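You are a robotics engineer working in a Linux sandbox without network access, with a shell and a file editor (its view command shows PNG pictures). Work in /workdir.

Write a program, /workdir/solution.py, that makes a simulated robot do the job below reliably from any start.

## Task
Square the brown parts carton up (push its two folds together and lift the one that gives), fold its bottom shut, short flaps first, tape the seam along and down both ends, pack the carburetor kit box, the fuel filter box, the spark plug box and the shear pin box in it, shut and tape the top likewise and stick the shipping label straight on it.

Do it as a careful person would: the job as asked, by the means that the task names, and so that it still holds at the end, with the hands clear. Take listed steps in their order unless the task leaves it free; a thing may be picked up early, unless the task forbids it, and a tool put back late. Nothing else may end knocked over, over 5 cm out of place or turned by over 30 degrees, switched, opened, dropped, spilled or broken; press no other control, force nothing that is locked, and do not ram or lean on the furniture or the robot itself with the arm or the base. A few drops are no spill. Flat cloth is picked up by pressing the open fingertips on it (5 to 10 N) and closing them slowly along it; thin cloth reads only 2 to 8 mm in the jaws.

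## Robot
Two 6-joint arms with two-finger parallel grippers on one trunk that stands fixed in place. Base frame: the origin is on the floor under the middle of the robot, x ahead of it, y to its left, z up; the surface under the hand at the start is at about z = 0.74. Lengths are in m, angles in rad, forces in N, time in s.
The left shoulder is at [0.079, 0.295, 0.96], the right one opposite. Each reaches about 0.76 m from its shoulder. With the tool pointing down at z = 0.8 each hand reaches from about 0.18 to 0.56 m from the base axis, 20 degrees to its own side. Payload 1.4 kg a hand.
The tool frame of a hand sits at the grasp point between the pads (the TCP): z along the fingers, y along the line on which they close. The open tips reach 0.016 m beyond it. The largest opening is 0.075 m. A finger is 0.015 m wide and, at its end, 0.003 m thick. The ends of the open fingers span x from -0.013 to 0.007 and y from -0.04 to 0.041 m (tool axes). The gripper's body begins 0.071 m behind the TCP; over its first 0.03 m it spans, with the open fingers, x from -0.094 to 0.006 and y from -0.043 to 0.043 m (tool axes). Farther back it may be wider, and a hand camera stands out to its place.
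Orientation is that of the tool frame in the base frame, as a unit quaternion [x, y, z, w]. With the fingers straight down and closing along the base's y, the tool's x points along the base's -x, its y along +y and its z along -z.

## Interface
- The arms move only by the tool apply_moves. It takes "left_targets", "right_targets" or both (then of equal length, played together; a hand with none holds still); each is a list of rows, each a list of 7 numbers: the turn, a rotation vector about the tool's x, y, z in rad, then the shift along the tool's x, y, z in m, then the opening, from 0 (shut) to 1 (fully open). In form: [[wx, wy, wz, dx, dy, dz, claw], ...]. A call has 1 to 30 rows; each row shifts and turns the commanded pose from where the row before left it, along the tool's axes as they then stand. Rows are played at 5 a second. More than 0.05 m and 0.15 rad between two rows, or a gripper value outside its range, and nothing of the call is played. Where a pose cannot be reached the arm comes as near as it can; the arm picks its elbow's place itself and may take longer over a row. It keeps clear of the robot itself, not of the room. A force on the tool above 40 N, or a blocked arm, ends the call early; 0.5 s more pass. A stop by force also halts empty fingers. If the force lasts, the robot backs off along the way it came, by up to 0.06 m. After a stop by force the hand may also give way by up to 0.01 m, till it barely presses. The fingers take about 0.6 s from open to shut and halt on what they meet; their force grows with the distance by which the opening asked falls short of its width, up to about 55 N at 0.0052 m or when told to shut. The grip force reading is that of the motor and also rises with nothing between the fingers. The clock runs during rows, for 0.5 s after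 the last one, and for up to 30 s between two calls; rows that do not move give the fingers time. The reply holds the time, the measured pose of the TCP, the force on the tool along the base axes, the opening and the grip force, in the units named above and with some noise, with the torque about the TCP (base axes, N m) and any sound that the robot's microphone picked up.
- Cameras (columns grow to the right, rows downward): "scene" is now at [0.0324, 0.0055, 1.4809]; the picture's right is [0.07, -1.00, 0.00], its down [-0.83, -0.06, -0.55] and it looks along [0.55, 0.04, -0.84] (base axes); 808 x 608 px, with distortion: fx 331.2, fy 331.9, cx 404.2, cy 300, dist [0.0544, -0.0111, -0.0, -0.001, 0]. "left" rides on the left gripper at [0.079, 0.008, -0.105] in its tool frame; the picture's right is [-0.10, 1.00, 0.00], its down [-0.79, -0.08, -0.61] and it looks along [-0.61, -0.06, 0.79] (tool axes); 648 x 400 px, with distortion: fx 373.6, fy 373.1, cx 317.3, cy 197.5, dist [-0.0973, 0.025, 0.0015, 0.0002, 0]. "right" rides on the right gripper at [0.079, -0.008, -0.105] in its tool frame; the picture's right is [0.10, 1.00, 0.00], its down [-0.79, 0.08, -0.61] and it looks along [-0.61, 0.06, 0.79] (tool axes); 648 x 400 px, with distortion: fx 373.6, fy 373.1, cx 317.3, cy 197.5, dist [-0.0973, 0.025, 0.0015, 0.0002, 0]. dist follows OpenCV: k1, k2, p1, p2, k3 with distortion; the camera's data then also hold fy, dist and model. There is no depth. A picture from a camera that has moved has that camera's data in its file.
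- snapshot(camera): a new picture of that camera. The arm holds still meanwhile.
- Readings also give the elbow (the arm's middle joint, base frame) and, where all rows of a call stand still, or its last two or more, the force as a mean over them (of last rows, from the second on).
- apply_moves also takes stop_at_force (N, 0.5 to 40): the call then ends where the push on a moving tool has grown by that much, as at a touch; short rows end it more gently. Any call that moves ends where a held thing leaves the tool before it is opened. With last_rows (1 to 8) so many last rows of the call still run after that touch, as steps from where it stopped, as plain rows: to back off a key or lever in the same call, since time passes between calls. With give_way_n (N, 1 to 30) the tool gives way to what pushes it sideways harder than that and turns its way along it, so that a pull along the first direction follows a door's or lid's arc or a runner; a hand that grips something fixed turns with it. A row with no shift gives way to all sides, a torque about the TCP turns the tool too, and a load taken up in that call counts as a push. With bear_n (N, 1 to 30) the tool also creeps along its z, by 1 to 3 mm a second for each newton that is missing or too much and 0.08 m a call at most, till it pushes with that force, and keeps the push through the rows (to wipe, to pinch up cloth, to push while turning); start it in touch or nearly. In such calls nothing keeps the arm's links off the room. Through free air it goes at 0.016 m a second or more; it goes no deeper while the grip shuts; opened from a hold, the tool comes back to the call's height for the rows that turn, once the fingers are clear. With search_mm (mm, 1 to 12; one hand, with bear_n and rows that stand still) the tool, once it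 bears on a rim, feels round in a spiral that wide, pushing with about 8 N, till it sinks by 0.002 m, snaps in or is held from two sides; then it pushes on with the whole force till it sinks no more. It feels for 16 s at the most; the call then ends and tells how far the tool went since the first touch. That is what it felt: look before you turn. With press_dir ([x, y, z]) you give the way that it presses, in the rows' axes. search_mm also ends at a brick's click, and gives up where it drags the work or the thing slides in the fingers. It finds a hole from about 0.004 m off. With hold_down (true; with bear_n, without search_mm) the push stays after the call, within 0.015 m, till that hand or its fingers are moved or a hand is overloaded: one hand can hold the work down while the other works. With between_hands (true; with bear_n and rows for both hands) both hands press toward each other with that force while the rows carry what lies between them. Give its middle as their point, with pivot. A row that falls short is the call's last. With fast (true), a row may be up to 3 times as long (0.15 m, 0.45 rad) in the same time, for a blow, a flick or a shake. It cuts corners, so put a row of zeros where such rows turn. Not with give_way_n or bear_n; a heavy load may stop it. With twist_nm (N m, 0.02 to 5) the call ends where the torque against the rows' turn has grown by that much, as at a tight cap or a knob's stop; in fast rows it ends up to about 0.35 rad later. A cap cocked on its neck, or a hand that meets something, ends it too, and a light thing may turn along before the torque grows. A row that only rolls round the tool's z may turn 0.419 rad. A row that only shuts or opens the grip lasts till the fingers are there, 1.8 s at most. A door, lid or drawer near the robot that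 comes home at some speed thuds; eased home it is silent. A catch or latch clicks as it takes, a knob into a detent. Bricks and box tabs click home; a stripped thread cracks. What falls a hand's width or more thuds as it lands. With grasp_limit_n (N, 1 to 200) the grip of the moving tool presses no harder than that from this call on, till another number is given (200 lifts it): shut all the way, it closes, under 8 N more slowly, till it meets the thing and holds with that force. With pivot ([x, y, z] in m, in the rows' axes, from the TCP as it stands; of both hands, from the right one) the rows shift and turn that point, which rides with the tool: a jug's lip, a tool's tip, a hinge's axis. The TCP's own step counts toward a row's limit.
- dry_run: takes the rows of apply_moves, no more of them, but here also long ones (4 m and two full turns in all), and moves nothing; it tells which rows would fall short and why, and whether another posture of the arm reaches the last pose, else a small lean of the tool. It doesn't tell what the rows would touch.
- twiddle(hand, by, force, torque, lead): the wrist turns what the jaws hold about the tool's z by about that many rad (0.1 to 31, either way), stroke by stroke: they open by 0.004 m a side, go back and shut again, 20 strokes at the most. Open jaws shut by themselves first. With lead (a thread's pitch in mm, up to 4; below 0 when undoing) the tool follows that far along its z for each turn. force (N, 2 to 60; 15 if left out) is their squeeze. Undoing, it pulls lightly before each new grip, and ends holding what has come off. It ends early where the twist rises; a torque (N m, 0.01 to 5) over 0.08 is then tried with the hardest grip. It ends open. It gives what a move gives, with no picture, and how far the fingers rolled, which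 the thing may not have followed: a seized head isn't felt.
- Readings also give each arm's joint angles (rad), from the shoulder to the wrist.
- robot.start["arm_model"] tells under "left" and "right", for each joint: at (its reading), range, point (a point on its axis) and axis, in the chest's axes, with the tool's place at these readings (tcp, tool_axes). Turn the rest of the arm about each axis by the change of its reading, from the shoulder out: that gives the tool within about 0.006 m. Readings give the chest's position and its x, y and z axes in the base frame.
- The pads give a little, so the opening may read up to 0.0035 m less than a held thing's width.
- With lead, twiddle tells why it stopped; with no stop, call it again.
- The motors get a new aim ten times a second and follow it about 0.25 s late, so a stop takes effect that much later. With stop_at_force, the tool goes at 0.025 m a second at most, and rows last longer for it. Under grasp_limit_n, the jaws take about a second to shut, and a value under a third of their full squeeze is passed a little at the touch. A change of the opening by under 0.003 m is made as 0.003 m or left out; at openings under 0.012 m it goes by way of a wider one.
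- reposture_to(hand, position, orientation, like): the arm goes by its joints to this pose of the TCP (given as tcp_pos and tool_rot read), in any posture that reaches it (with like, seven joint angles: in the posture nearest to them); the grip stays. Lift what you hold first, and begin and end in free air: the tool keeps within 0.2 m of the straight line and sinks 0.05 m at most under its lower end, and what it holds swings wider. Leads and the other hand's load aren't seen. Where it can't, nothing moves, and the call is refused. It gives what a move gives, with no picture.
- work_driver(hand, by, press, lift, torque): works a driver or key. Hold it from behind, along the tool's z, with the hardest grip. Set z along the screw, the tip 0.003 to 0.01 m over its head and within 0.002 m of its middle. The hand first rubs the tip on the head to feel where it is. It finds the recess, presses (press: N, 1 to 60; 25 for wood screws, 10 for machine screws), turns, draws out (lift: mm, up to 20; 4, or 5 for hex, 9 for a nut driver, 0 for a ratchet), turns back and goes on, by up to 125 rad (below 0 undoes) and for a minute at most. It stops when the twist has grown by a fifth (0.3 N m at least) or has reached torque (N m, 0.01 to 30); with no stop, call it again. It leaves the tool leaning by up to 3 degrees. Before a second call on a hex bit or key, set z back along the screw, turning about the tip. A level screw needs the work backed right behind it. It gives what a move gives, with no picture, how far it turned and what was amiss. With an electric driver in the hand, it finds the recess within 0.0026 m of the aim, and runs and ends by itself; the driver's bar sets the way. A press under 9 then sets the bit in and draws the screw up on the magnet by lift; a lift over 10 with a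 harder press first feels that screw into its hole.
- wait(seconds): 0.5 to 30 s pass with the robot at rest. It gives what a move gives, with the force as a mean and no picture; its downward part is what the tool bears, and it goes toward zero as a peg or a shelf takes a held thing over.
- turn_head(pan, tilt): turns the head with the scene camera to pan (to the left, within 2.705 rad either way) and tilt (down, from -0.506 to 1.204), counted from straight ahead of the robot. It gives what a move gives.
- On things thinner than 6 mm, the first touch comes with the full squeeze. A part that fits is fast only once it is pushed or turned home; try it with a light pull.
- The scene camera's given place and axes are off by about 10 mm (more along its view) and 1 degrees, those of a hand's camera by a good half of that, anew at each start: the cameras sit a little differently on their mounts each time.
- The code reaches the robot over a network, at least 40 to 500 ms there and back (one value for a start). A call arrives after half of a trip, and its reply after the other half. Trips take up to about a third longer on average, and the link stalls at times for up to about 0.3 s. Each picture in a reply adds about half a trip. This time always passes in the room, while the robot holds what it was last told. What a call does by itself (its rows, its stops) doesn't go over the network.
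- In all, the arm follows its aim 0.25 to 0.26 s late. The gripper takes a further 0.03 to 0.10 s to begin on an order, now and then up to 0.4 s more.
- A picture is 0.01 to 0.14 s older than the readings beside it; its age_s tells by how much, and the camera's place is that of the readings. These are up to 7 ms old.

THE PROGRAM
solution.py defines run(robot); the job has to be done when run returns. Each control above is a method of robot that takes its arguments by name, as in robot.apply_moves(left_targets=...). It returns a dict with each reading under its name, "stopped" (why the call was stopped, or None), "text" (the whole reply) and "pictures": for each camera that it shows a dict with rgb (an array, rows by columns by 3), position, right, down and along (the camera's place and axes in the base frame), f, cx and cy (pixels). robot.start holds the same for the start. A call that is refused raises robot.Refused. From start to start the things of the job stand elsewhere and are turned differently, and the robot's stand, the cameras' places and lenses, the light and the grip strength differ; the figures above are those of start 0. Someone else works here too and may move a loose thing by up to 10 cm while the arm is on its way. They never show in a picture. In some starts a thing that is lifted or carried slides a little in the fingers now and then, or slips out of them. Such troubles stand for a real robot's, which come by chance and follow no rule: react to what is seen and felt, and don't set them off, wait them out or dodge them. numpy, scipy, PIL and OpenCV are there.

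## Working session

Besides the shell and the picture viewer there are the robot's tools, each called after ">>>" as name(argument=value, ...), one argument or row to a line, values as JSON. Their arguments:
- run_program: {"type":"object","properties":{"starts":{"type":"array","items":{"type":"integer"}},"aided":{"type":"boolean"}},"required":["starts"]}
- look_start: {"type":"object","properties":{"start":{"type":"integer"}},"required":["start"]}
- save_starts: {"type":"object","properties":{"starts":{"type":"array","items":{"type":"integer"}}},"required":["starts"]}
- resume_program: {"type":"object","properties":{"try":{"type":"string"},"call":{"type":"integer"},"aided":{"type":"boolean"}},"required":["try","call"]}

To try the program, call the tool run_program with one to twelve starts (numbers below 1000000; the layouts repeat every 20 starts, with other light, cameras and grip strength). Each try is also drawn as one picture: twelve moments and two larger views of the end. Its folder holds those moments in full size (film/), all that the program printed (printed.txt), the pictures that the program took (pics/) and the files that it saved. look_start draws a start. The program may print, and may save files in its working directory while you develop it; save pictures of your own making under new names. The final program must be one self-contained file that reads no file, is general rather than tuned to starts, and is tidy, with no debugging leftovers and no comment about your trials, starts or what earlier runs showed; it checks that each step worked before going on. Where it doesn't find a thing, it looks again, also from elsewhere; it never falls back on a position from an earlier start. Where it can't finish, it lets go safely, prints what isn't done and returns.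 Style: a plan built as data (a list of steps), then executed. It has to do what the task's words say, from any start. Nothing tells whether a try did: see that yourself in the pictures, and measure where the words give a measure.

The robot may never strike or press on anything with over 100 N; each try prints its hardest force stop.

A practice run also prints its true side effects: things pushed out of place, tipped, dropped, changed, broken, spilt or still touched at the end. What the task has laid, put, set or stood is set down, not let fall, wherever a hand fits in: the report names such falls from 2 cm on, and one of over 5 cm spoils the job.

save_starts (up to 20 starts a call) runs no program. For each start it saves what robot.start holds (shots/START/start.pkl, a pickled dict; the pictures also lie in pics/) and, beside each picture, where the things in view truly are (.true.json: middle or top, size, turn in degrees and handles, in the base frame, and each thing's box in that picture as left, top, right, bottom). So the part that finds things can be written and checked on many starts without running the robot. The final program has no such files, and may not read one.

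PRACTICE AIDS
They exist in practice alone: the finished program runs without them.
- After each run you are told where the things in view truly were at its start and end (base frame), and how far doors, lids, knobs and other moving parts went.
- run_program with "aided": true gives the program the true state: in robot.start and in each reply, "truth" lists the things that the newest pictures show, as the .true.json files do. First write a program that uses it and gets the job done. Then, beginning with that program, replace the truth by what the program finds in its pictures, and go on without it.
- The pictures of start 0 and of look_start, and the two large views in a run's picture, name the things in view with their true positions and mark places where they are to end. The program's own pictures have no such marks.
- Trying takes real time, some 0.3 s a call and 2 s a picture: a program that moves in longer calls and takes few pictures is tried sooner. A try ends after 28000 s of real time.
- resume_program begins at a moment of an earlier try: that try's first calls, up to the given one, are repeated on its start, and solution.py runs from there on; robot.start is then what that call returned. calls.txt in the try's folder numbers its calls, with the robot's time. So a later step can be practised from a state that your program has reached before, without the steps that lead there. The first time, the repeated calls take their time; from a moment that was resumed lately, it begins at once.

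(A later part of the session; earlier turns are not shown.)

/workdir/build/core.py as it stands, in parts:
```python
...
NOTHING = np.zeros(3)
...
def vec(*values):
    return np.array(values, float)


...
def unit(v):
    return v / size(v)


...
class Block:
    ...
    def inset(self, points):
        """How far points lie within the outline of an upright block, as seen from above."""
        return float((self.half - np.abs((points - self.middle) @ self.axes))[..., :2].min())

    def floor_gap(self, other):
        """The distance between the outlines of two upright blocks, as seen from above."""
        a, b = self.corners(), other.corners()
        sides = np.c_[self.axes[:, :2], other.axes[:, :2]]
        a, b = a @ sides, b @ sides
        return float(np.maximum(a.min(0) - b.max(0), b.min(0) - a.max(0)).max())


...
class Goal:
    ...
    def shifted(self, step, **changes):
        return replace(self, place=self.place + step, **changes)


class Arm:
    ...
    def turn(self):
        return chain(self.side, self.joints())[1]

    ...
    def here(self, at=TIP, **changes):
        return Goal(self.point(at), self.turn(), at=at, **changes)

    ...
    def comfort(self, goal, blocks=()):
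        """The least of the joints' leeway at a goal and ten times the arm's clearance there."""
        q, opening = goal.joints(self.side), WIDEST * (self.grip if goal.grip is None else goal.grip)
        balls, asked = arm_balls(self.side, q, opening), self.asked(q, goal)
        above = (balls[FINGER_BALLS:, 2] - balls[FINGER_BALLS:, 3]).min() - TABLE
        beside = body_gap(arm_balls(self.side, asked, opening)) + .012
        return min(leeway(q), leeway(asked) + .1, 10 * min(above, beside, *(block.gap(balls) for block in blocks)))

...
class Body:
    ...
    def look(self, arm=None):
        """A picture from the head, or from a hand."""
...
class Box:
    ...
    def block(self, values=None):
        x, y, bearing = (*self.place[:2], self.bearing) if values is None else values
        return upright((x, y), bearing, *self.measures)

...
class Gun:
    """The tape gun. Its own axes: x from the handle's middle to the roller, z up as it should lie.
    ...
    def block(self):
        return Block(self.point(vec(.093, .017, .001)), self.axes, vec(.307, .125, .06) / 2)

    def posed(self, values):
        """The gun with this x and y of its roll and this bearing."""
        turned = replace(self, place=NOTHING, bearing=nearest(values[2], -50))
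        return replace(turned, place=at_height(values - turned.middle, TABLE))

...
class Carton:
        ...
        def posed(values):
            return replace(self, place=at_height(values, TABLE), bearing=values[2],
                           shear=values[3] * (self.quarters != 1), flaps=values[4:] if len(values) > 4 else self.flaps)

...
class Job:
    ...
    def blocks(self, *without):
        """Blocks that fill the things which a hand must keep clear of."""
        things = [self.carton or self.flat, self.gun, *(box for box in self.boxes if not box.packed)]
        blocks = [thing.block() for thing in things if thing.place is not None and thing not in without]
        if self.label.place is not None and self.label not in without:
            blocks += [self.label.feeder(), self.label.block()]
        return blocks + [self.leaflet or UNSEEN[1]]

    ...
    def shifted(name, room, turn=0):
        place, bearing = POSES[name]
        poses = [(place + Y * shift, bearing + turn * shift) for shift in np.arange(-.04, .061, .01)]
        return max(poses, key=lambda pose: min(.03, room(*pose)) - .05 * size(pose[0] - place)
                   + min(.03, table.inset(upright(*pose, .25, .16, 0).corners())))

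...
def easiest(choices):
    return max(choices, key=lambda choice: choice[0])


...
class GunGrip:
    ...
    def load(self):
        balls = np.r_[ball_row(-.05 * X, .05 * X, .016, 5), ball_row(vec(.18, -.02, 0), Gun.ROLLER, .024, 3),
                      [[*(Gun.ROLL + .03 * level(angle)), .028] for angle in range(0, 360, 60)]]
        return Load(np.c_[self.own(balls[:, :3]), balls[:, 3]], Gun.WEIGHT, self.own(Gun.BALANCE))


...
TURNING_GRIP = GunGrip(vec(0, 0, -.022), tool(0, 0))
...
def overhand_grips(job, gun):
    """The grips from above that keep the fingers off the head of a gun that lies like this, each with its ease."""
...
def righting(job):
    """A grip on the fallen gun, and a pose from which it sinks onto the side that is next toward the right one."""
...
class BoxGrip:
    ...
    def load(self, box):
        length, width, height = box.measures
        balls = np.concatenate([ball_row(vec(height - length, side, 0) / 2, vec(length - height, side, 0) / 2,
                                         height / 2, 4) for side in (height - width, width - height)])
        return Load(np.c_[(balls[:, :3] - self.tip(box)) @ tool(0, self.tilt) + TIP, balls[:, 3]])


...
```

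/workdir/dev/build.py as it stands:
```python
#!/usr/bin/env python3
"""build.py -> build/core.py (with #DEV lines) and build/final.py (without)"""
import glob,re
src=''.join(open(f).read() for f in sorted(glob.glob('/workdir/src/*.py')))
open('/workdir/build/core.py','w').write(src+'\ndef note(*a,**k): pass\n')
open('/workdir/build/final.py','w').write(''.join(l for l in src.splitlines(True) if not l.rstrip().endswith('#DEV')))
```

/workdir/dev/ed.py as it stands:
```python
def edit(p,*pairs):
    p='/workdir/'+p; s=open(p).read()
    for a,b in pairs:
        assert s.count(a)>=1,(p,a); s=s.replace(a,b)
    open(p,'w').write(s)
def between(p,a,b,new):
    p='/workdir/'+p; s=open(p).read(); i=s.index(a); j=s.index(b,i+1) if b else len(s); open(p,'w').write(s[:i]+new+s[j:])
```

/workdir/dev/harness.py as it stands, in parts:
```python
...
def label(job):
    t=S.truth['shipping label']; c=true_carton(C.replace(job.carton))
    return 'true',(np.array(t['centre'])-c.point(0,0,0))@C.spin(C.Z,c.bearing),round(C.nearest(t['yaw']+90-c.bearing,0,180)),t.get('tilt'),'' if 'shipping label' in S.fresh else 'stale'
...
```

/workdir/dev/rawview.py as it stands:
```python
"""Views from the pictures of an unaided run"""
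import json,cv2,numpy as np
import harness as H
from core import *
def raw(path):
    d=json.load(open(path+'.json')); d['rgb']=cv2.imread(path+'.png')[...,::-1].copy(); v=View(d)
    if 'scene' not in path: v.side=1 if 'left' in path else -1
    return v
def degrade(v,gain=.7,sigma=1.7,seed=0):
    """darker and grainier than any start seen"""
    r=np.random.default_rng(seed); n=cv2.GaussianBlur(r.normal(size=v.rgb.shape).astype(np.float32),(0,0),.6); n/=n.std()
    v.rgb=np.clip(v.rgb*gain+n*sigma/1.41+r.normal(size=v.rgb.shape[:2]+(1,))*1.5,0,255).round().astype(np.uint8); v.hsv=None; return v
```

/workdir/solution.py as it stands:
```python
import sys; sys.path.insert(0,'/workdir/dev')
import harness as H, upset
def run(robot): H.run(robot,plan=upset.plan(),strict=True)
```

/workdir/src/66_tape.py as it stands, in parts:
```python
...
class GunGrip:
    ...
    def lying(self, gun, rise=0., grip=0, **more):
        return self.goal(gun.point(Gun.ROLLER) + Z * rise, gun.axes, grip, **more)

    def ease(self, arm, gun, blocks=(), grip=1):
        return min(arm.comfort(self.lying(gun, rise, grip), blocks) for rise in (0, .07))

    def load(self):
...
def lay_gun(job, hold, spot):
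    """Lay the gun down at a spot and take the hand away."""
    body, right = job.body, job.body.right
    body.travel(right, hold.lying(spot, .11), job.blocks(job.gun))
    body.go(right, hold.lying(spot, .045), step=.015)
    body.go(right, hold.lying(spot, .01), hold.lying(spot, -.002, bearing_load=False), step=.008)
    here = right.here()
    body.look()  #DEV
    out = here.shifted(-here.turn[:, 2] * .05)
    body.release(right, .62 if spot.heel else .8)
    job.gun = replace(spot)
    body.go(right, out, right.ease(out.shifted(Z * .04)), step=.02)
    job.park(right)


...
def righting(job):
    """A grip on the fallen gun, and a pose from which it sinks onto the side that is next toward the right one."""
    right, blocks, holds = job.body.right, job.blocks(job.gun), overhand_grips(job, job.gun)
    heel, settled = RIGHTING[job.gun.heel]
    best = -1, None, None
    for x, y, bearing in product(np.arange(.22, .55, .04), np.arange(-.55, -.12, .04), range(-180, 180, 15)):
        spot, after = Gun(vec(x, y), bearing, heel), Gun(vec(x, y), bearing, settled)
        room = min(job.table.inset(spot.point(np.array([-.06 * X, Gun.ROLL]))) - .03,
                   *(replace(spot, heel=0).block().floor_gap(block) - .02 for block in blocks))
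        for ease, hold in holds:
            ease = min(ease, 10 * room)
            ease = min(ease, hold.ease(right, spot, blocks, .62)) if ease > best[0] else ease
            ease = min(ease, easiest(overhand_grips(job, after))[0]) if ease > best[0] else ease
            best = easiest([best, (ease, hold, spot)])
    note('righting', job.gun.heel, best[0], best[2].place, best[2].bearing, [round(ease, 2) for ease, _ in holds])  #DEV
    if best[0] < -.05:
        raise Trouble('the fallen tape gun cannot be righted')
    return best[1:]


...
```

```bash
cd /workdir && cut -c1-170 runs/122_start148/log.txt; ls runs/122_start148/*.pkl; python3 dev/views.py 3 1 - $(ls runs/122_start148/v*.pkl | head -6)
```

```text
resumed /workdir/runs/121_start148/ck03_100.pkl 100 ['0,0,0', '0,0,0'] | C[430,15,742]y-90t0
== 3 right gun (call 100, t 179)
#101 look scene | C[430,15,742]y-90t0
    likeness ((0 52 76 13) (0 39 56 28) (-90 91 93 9) (-90 49 57 21) (-90 15 68 28) (90 87 90 10) (90 47 58 26) (90 16 69 28) (180 73 76 13) (180 28 55 22))
    find tape gun ([304,-499,740] -32.8 84 100)
    righting -90 65m [300,-550] -75 (70m -950m -930m -920m)
#102 R 309,-503,827 e0,-1,4 o75   | C[430,-60,746]y-90t0
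    GAP r body-1
#103 wait   | C[430,-60,746]y-90t0
#104 look right | C[430,-60,746]y-90t0
    gun seen [14,-5,0] -942m 100 12
#105 R 320,-515,791 e2,-2,7 o75   | C[430,-60,746]y-90t0
    GAP r body3
#106 R 321,-516,758 e3,-2,4 o75   | C[430,-60,746]y-90t0
#107 R 320,-515,757 e3,-2,4 o34   | C[430,-60,746]y-90t0
#108 look right | C[430,-60,746]y-90t0
#109 R 317,-514,860 e-23,19,-37 o34   | C[430,-60,746]y-90t0
#110 look right | C[430,-60,746]y-90t0
    gun [-7,3,3] 96
#111 R 319,-550,878 e-6,8,-25 o34   | C[430,15,742]y-90t0
#112 R 319,-548,812 e-6,10,-24 o34   | C[430,-60,746]y-90t0
#113 R 318,-545,766 e1,0,1 o34   | C[430,-60,746]y-90t0
#114 look scene | C[430,-60,746]y-90t0
#115 R 318,-545,764 e0,0,-1 o45   | C[430,-60,746]y-90t0
#116 R 293,-540,768 e18,-7,-52 o45  right hand out of reach, approached as far as the arm can: row 2 (row 2: the arm would meet the robot's body; short by 0.003 m and 0.0
    GAP r body-25
  print: Trying to right gun: the right hand falls short of its goal.
TROUBLE 3 Trouble('the right hand falls short of its goal')
  @ play:611 < move:638 < go:641 < lay_gun:2007 < find_gun:2070
#117 look scene | C[430,-60,746]y-90t0
FAIL 3 RuntimeError('stop at trouble')
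  @ trouble:123 < carry_out:2982 < run:153
#118 look scene | C[430,-60,746]y-90t0
#119 turn_head   | C[430,-60,746]y-90t0
END FAIL 3 RuntimeError('stop at trouble') t 208 real 44
runs/122_start148/ck03_100.pkl
runs/122_start148/v101_scene.pkl
runs/122_start148/v104_right.pkl
runs/122_start148/v108_right.pkl
runs/122_start148/v110_right.pkl
runs/122_start148/v114_scene.pkl
runs/122_start148/v117_scene.pkl
runs/122_start148/v118_scene.pkl
```

View /workdir/pics/a.png

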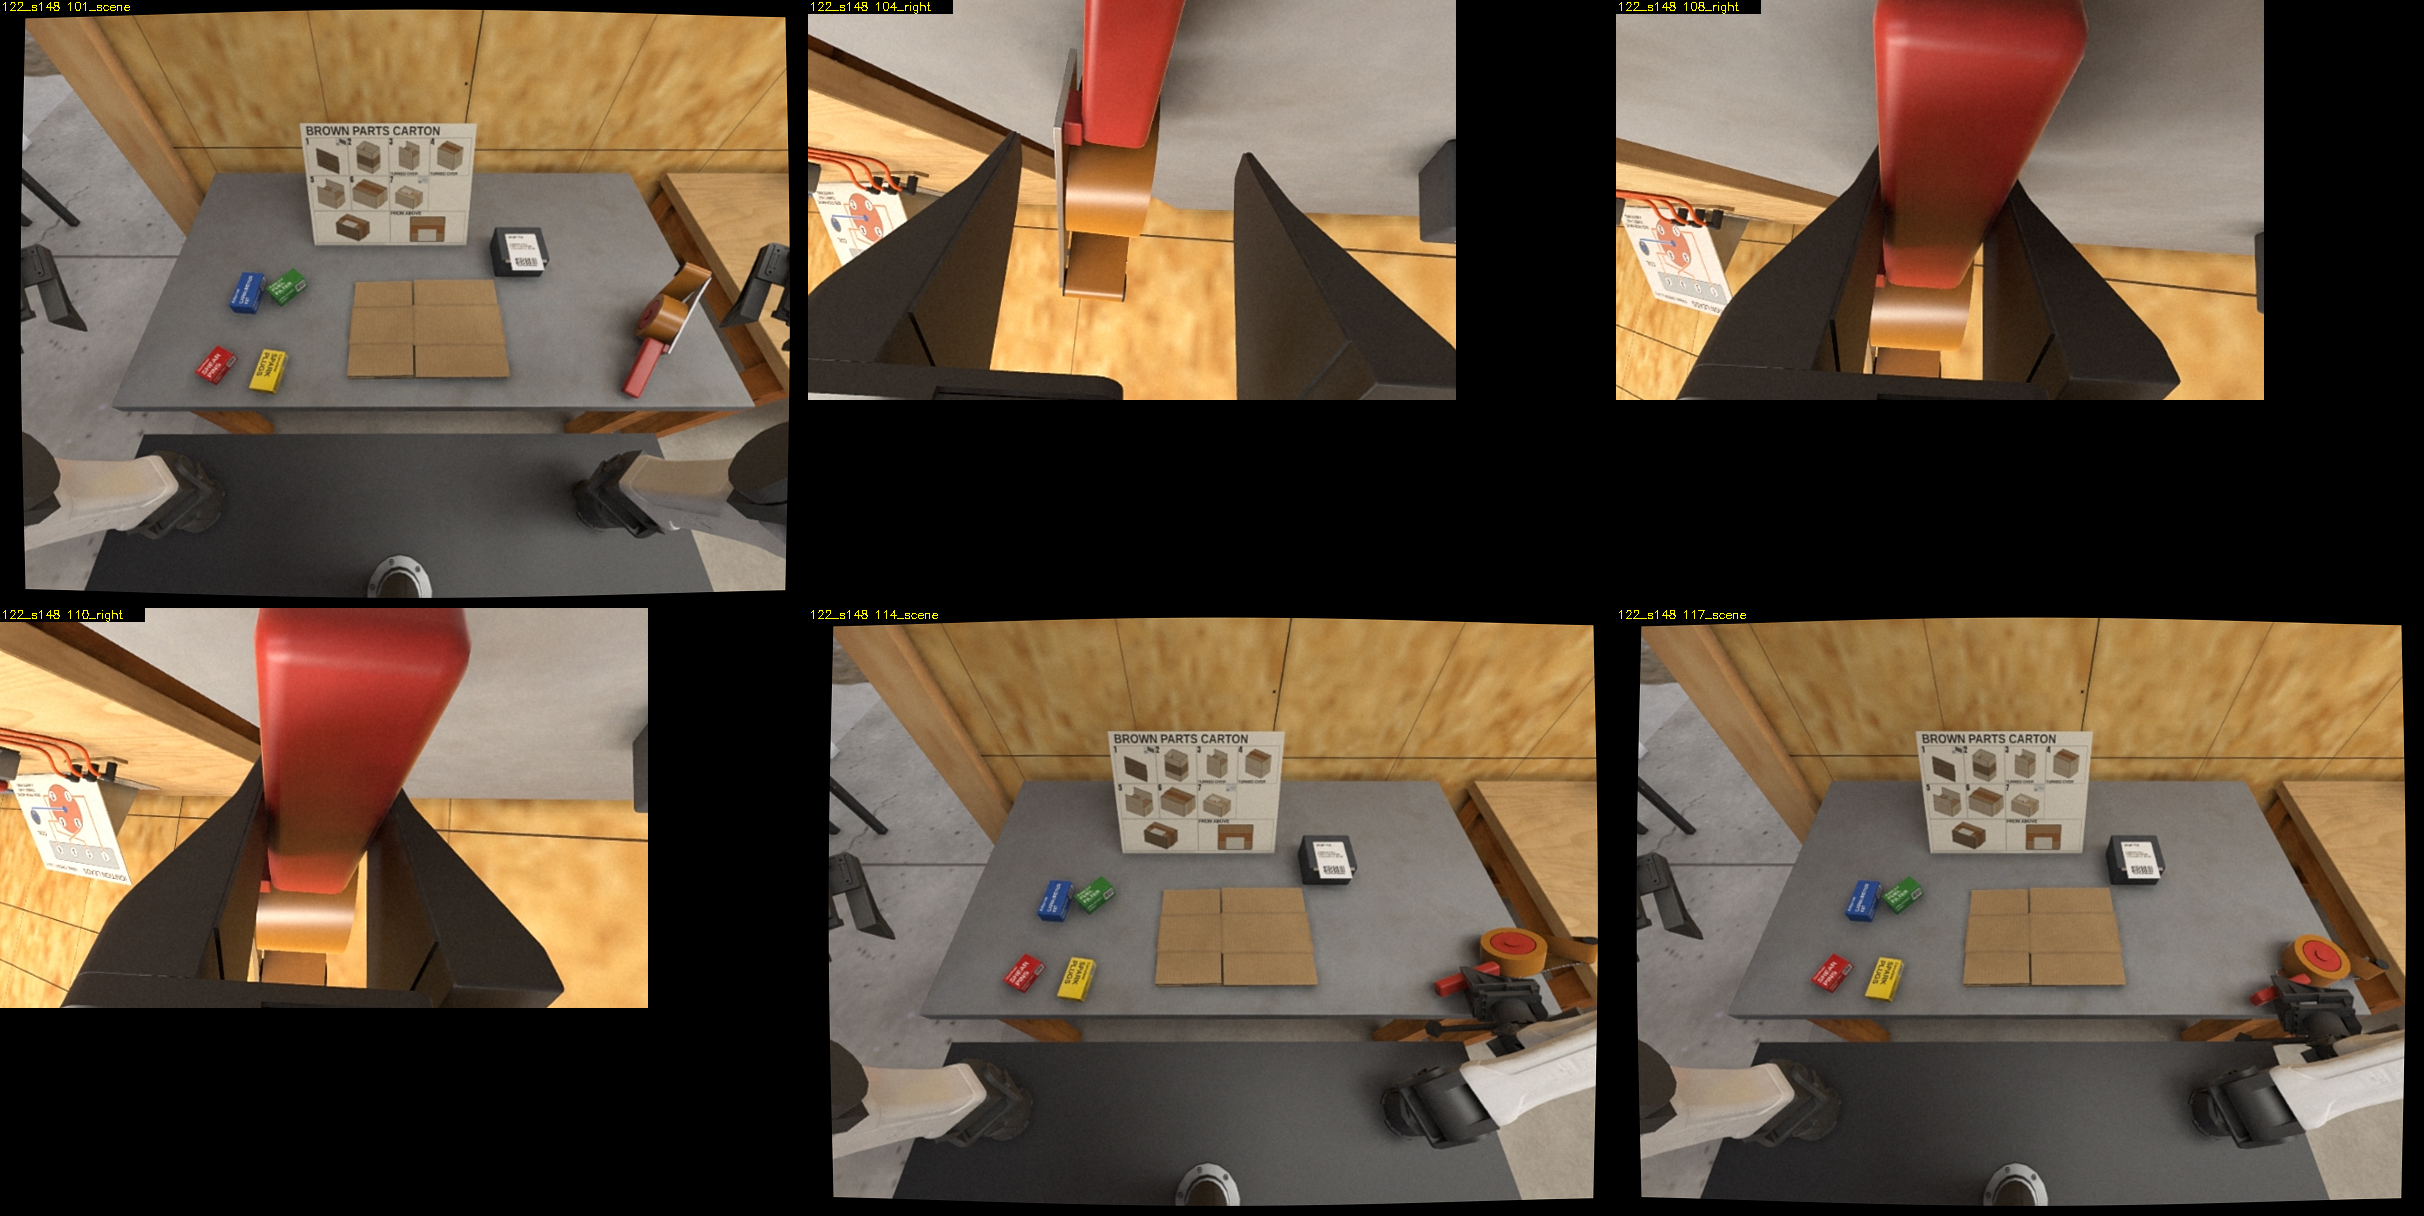

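```bash
cd /workdir && grep -n "def lay_gun" -A14 keep/src_119/66_tape.py; cat > /tmp/e.py <<'EOF'
from ed import *
edit('src/66_tape.py',
("""    def ease(self, arm, gun, blocks=(), grip=1):
        return min(arm.comfort(self.lying(gun, rise, grip), blocks) for rise in (0, .07))
""","""    def way_off(self, gun):
        \"\"\"The step that takes the open fingers off the handle.\"\"\"
        return gun.axes @ unit(self.turn[:, 2] * (0, -1, -1)) * .05

    def ease(self, arm, gun, blocks=(), grip=1):
        steps = NOTHING, Z * .07, *([self.way_off(gun)] if gun.heel % 90 else [])
        return min(arm.comfort(self.lying(gun, 0, grip).shifted(step), blocks) for step in steps)
"""),
("""    here = right.here()
    body.look()  #DEV
    out = here.shifted(-here.turn[:, 2] * .05)
""","""    out = right.here().shifted(hold.way_off(spot))
    body.look()  #DEV
"""),
("Gun.ROLL]))) - .03,","Gun.ROLL]))) - .06,"))
EOF
dev/py /tmp/e.py; python3 dev/build.py; ls runs/*/ck27*.pkl | tail -30
```

```text
82:def lay_gun(job, hold, spot):
83-    """Lay the gun down at a spot and take the hand away."""
84-    body, right = job.body, job.body.right
85-    body.travel(right, hold.lying(spot, .11), job.blocks(job.gun))
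86-    body.go(right, hold.lying(spot, .045), step=.015)
87-    body.go(right, hold.lying(spot, .01), hold.lying(spot, -.002, bearing_load=False), step=.008)
88-    here = right.here()
89-    body.release(right, .8)
90-    job.gun.place, job.gun.bearing = spot.place, spot.bearing
91-    body.go(right, here.shifted(Z * .02), right.ease(here.shifted(Z * .09)))
92-    job.park(right)
93-
94-
95-def turning_spot(job):
96-    """A free spot near its own where the gun, turned crosswise, can be taken with either grip."""
runs/111_start88/ck27_948.pkl
runs/111_start94/ck27_745.pkl
runs/112_start26/ck27_934.pkl
runs/112_start44/ck27_680.pkl
runs/112_start46/ck27_864.pkl
runs/112_start66/ck27_900.pkl
runs/112_start80/ck27_717.pkl
runs/112_start82/ck27_750.pkl
runs/112_start86/ck27_921.pkl
runs/112_start89/ck27_756.pkl
runs/112_start90/ck27_745.pkl
runs/112_start90/ck27_754.pkl
runs/112_start91/ck27_735.pkl
runs/115_start103/ck27_760.pkl
runs/115_start106/ck27_858.pkl
runs/115_start110/ck27_761.pkl
runs/115_start112/ck27_741.pkl
runs/115_start113/ck27_690.pkl
runs/115_start114/ck27_750.pkl
runs/115_start115/ck27_755.pkl
runs/115_start116/ck27_737.pkl
runs/115_start117/ck27_745.pkl
runs/115_start118/ck27_724.pkl
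runs/115_start88/ck27_693.pkl
runs/115_start92/ck27_778.pkl
runs/118_start124/ck27_675.pkl
runs/118_start132/ck27_714.pkl
runs/118_start138/ck27_713.pkl
runs/118_start140/ck27_726.pkl
runs/118_start141/ck27_716.pkl
```

```bash
cd /workdir && cat > dev/t_right.py <<'EOF'
import core as C, numpy as np, pickle, sys, time, glob
from core import *
C.note=lambda *a: out.append(a)
rng=np.random.default_rng(1)
files=sorted(glob.glob('runs/118_start*/ck27*.pkl'))+sorted(glob.glob('runs/115_start11[0-4]/ck27*.pkl'))
stat={}
for f in files:
    job,k,n,T=pickle.load(open(f,'rb')); job.body.right.load=None
    print(f[5:18],'home',job.gun_home.place[:2].round(2),round(job.gun_home.bearing),'spot',job.gun_spot.place[:2].round(2),round(job.gun_spot.bearing),'feeder',job.label.place[:2].round(2))
    for heel in (0,-90,90,180):
        res=[]
        while len(res)<30:
            g=Gun(heel=heel).posed(vec(rng.uniform(.3,.62),rng.uniform(-.58,-.2),rng.uniform(-200,30)))
            if job.table.inset(np.array([g.place,g.middle]))<.01 or min(replace(g,heel=0).block().floor_gap(b) for b in job.blocks(job.gun))<-.02: continue
            job.gun=g; e=easiest(overhand_grips(job,g))[0]
            if heel==0: e=max(e,TURNING_GRIP.ease(job.body.right,g,job.blocks(g)))
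            res.append((e,g))
        ok=[g for e,g in res if e>-.05]; stat.setdefault(heel,[]).append(len(ok)/30)
        s=''
        if heel:
            for g in ok[:2]:
                job.gun=g; out=[]; t=time.time()
                try: righting(job)
                except Trouble: pass
                a=out[-1]; s+=f' | {a[2]:.2f} {a[3].round(2)} {a[4]} {time.time()-t:.0f}s'
        print('  ',heel,len(ok),s)
print({h:round(np.mean(v),2) for h,v in stat.items()})
EOF
timeout 550 dev/py dev/t_right.py
```

```text
118_start124/ home [ 0.33 -0.37] 2 spot [ 0.43 -0.32] -88 feeder [ 0.66 -0.23]
   0 25 
   -90 16  | 0.20 [ 0.38 -0.35] -120 2s | 0.20 [ 0.38 -0.55] -30 2s
   90 19  | 0.20 [ 0.34 -0.55] 60 1s | 0.20 [ 0.34 -0.55] 60 1s
   180 21  | -0.11 [ 0.54 -0.39] -135 5s | -0.11 [ 0.54 -0.39] -135 11s
118_start132/ home [ 0.26 -0.55] 7 spot [ 0.47 -0.52] -133 feeder [ 0.39 -0.35]
   0 19 
   -90 8  | -0.01 [ 0.26 -0.55] -45 1s | 0.16 [ 0.34 -0.55] 135 1s
   90 11  | 0.17 [ 0.22 -0.55] -90 2s | 0.20 [ 0.3  -0.51] 120 1s
   180 10  | -0.19 [ 0.26 -0.47] -60 2s | -0.11 [ 0.22 -0.55] -60 5s
118_start138/ home [ 0.35 -0.33] -21 spot [ 0.44 -0.32] -101 feeder [ 0.69 -0.17]
   0 23 
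   -90 21  | 0.20 [ 0.38 -0.51] -30 2s | 0.09 [ 0.38 -0.51] -30 1s
   90 19  | 0.17 [ 0.34 -0.47] 90 1s | 0.20 [ 0.34 -0.47] 90 1s
   180 13  | -0.19 [ 0.46 -0.47] -135 3s | -0.11 [ 0.54 -0.39] -135 5s
118_start140/ home [ 0.28 -0.38] -5 spot [ 0.41 -0.32] -105 feeder [ 0.61 -0.26]
   0 22 
   -90 16  | 0.20 [ 0.34 -0.55] -30 1s | 0.20 [ 0.34 -0.55] -30 1s
   90 21  | 0.20 [ 0.3  -0.51] -60 1s | 0.20 [ 0.3  -0.51] -60 1s
   180 19  | -0.11 [ 0.3  -0.51] -60 5s | -0.13 [ 0.3  -0.55] -45 3s
118_start141/ home [ 0.39 -0.46] 3 spot [ 0.47 -0.33] -87 feeder [ 0.64 -0.31]
   0 22 
   -90 23  | -0.01 [ 0.38 -0.51] -105 1s | 0.13 [ 0.38 -0.55] -75 1s
   90 21  | 0.20 [ 0.42 -0.55] -60 1s | 0.20 [ 0.42 -0.55] -60 1s
   180 23  | -0.11 [ 0.38 -0.55] -60 3s | -0.11 [ 0.38 -0.55] -60 3s
115_start110/ home [ 0.23 -0.43] -5 spot [ 0.36 -0.33] -105 feeder [ 0.55 -0.38]
   0 25 
   -90 17  | 0.02 [ 0.26 -0.55] -45 1s | 0.06 [ 0.26 -0.55] -60 1s
   90 17  | -0.02 [ 0.22 -0.55] -75 1s | 0.03 [ 0.22 -0.55] 90 1s
   180 14  | -0.11 [ 0.22 -0.55] -60 10s | -0.11 [ 0.22 -0.55] -60 10s
115_start112/ home [ 0.27 -0.55] 7 spot [ 0.47 -0.52] -133 feeder [ 0.39 -0.34]
   0 18 
   -90 10  | 0.20 [ 0.3  -0.55] -45 1s | 0.01 [ 0.26 -0.55] -60 1s
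   90 14  | 0.20 [ 0.22 -0.55] -90 1s | 0.08 [ 0.22 -0.55] -90 1s
   180 14  | -0.19 [ 0.26 -0.47] -60 2s | -0.11 [ 0.22 -0.55] -60 5s
115_start113/ home [ 0.31 -0.4 ] 4 spot [ 0.38 -0.31] -86 feeder [ 0.55 -0.24]
   0 24 
   -90 16  | 0.20 [ 0.34 -0.55] -30 1s | 0.00 [ 0.34 -0.51] -135 1s
   90 15  | 0.20 [ 0.34 -0.55] -30 1s | 0.20 [ 0.34 -0.55] 60 1s
   180 16  | -0.11 [ 0.3  -0.51] -60 9s | -0.11 [ 0.3  -0.51] -60 4s
115_start114/ home [ 0.24 -0.46] 3 spot [ 0.34 -0.33] -87 feeder [ 0.51 -0.27]
   0 23 
   -90 12  | 0.09 [ 0.3  -0.55] 135 1s | -0.00 [ 0.26 -0.55] -60 1s
   90 16  | 0.20 [ 0.22 -0.51] -90 1s | -0.01 [ 0.22 -0.55] -75 1s
   180 18  | -0.11 [ 0.22 -0.55] -60 5s | -0.11 [ 0.22 -0.55] -60 11s
{0: np.float64(0.74), -90: np.float64(0.51), 90: np.float64(0.57), 180: np.float64(0.55)}
```

```bash
cd /workdir && cat dev/fallen.py | head -40; ls runs/119_start149/pics | tail -8; tail -5 runs/119_start149/printed.txt | cut -c1-200; tail -32 runs/119_start149/calls.txt | cut -c1-100
```

```text
"""fallen.py files... : gun fits drawn -> pics/a.png"""
import sys,time
from rawview import *
from views import sheet,tag
import core; out=[]; core.note=lambda *a:out.append(a[1])
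ims=[]
for f in sys.argv[1:]:
    v=H.load_view(f) if f.endswith('pkl') else raw(f); out.clear()
    g=Gun(); fit=g.find(v); print(f[5:],f'heel {g.heel} {g.place[:2].round(3)} {g.bearing:.0f}' if fit else 'none',[x for x in out[0] if x[1]>45])
    im=cv2.resize(v.rgb,None,fx=2,fy=2,interpolation=cv2.INTER_CUBIC)
    if not fit: ims.append(tag(cv2.resize(v.rgb,(340,256)),'none')); continue
    for s in (g.HANDLE,g.REEL,g.PLATE): cv2.polylines(im,[(outline(v,g.point(s))*2+.5).astype(np.int32)],True,(0,255,0))
    u,w=(v.pixels(g.block().middle[None])[0]*2).astype(int).clip(170,None); ims.append(tag(im[w-160:w+160,u-170:u+170],f'heel {g.heel}'))
sheet(ims,4)
799_scene.json
799_scene.png
801_scene.json
801_scene.png
804_scene.json
804_scene.png
808_scene.json
808_scene.png
Trying to put the tape gun back: the tape gun is not to be seen.
Trying to put the tape gun back: the tape gun is not to be seen.
Trying to put the tape gun back: the tape gun is not to be seen.
Trying to put the tape gun back: the tape gun is not to be seen.
Not done: put the tape gun back; turn the carton for the label; take the label; lay the label on the carton; press the label on.
738 1241.7 s snapshot
739 1243.8 s turn_head
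740 1248.5 s apply_moves
741 1248.6 s snapshot
742 1253.3 s apply_moves
743 1255.7 s turn_head
744 1260.3 s apply_moves
745 1260.4 s snapshot
746 1265.1 s apply_moves
747 1266.8 s turn_head
748 1268.6 s apply_moves
749 1270.5 s apply_moves
750 1271.7 s apply_moves
751 1272.9 s apply_moves
752 1273.0 s snapshot
753 1274.6 s turn_head
754 1274.6 s snapshot
755 1276.5 s turn_head
756 1276.6 s snapshot
757 1278.8 s turn_head
758 1283.4 s apply_moves
759 1283.5 s snapshot
760 1288.2 s apply_moves
761 1290.6 s turn_head
762 1295.3 s apply_moves
763 1295.3 s snapshot
764 1300.1 s apply_moves
765 1302.0 s turn_head
766 1303.8 s apply_moves
767 1305.6 s apply_moves
768 1306.8 s apply_moves
769 1308.0 s apply_moves
```

```bash
cd /workdir && cp keep/final_119.py solution.py && md5sum solution.py keep/final_119.py && ls -l --time-style=full-iso keep/final_119.py && ls -ld --time-style=full-iso runs/119_start142 runs/119_start153 && ls runs/119_start153 && find runs/119_start1* -name '*.py' | head -3
echo "--- imports / file access / debug leftovers"
grep -nE '^(import|from) ' solution.py
grep -nEi 'open\(|pickle|imread|imwrite|\.load\(["'"'"']|/workdir|#DEV|DEV\.|\bnote\(|truth|TODO|debug|start [0-9]+|trial' solution.py
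echo "--- loads alone"
rm -rf /tmp/alone && mkdir /tmp/alone && cp solution.py /tmp/alone && (cd /tmp/alone && python3 -c "import solution; print(len(solution.PLAN), 'steps', callable(solution.run))"); wc -l solution.py
echo "--- what the twelve tries printed"
for d in runs/119_start*; do echo "$d: $(cut -c1-110 $d/printed.txt | uniq | tr '\n' '|' | cut -c1-520)"; done
```

```text
a034c01ae41292b933388b5e838b0fb2  solution.py
a034c01ae41292b933388b5e838b0fb2  keep/final_119.py
-rw-r--r-- 1 agent agent 131964 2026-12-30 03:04:50.000024873 +0000 keep/final_119.py
drwxr-xr-x 4 agent agent 4096 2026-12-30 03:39:15.199129556 +0000 runs/119_start142
drwxr-xr-x 4 agent agent 4096 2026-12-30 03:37:22.111125422 +0000 runs/119_start153
calls.txt
film
film.png
pics
printed.txt
solution.py
runs/119_start142/solution.py
runs/119_start143/solution.py
runs/119_start144/solution.py
--- imports / file access / debug leftovers
6:import math
7:import re
8:from collections import Counter
9:from dataclasses import astuple, dataclass, field, replace
10:from functools import partial
11:from itertools import product
13:import cv2
14:import numpy as np
15:from scipy.linalg import block_diag
16:from scipy.ndimage import binary_dilation, binary_erosion, binary_fill_holes, binary_opening
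17:from scipy.optimize import minimize
18:from scipy.spatial.transform import Rotation
--- loads alone
34 steps True
2825 solution.py
--- what the twelve tries printed
runs/119_start142: The carton is packed, taped and labelled.|
runs/119_start143: Trying to take the carton by that flap: the flap is not between the fingers.|The carton is packed, taped and labelled.|
runs/119_start144: Trying to pack the spark plug box: a move ended early (stopped in row 6 (left hand): the held thing left the t|The carton is packed, taped and labelled.|
runs/119_start145: The carton is packed, taped and labelled.|
runs/119_start146: Trying to pack the fuel filter box: the fuel filter box is not where it was.|The carton is packed, taped and labelled.|
runs/119_start147: Trying to pack the spark plug box: a move ended early (stopped in row 6 (left hand): the held thing left the t|Trying to put the tape gun back: a move ended early (stopped in row 8 (right hand): the held thing left the to|The carton is packed, taped and labelled.|
runs/119_start148: The carton is packed, taped and labelled.|
runs/119_start149: Trying to lay the tape gun down: a move ended early (stopped in row 26 (right hand): the held thing left the t|Trying to put the tape gun back: the tape gun is not to be seen.|Not done: put the tape gun back; turn the carton for the label; take the label; lay the label on the carton; p|
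runs/119_start150: The carton is packed, taped and labelled.|
runs/119_start151: Trying to put the tape gun back: a move ended early (stopped in row 6 (right hand): the held thing left the to|The carton is packed, taped and labelled.|
runs/119_start152: Trying to move the boxes out of the way: the carburetor kit box is not where it was.|The carton is packed, taped and labelled.|
runs/119_start153: Trying to pack the fuel filter box: the fuel filter box is not where it was.|The carton is packed, taped and labelled.|
```

```bash
cd /workdir; echo; for r in 120 121 122; do ls -d runs/${r}_start*; ls runs/${r}_start*/log.txt; done
```

```text
runs/120_start148
runs/120_start153
runs/120_start148/log.txt
runs/120_start153/log.txt
runs/121_start148
runs/121_start153
runs/121_start148/log.txt
runs/121_start153/log.txt
runs/122_start148
runs/122_start148/log.txt
```

```bash
cd /workdir && md5sum solution.py runs/119_start*/solution.py | awk '{print $1}' | sort | uniq -c
```

```text
     13 a034c01ae41292b933388b5e838b0fb2
```

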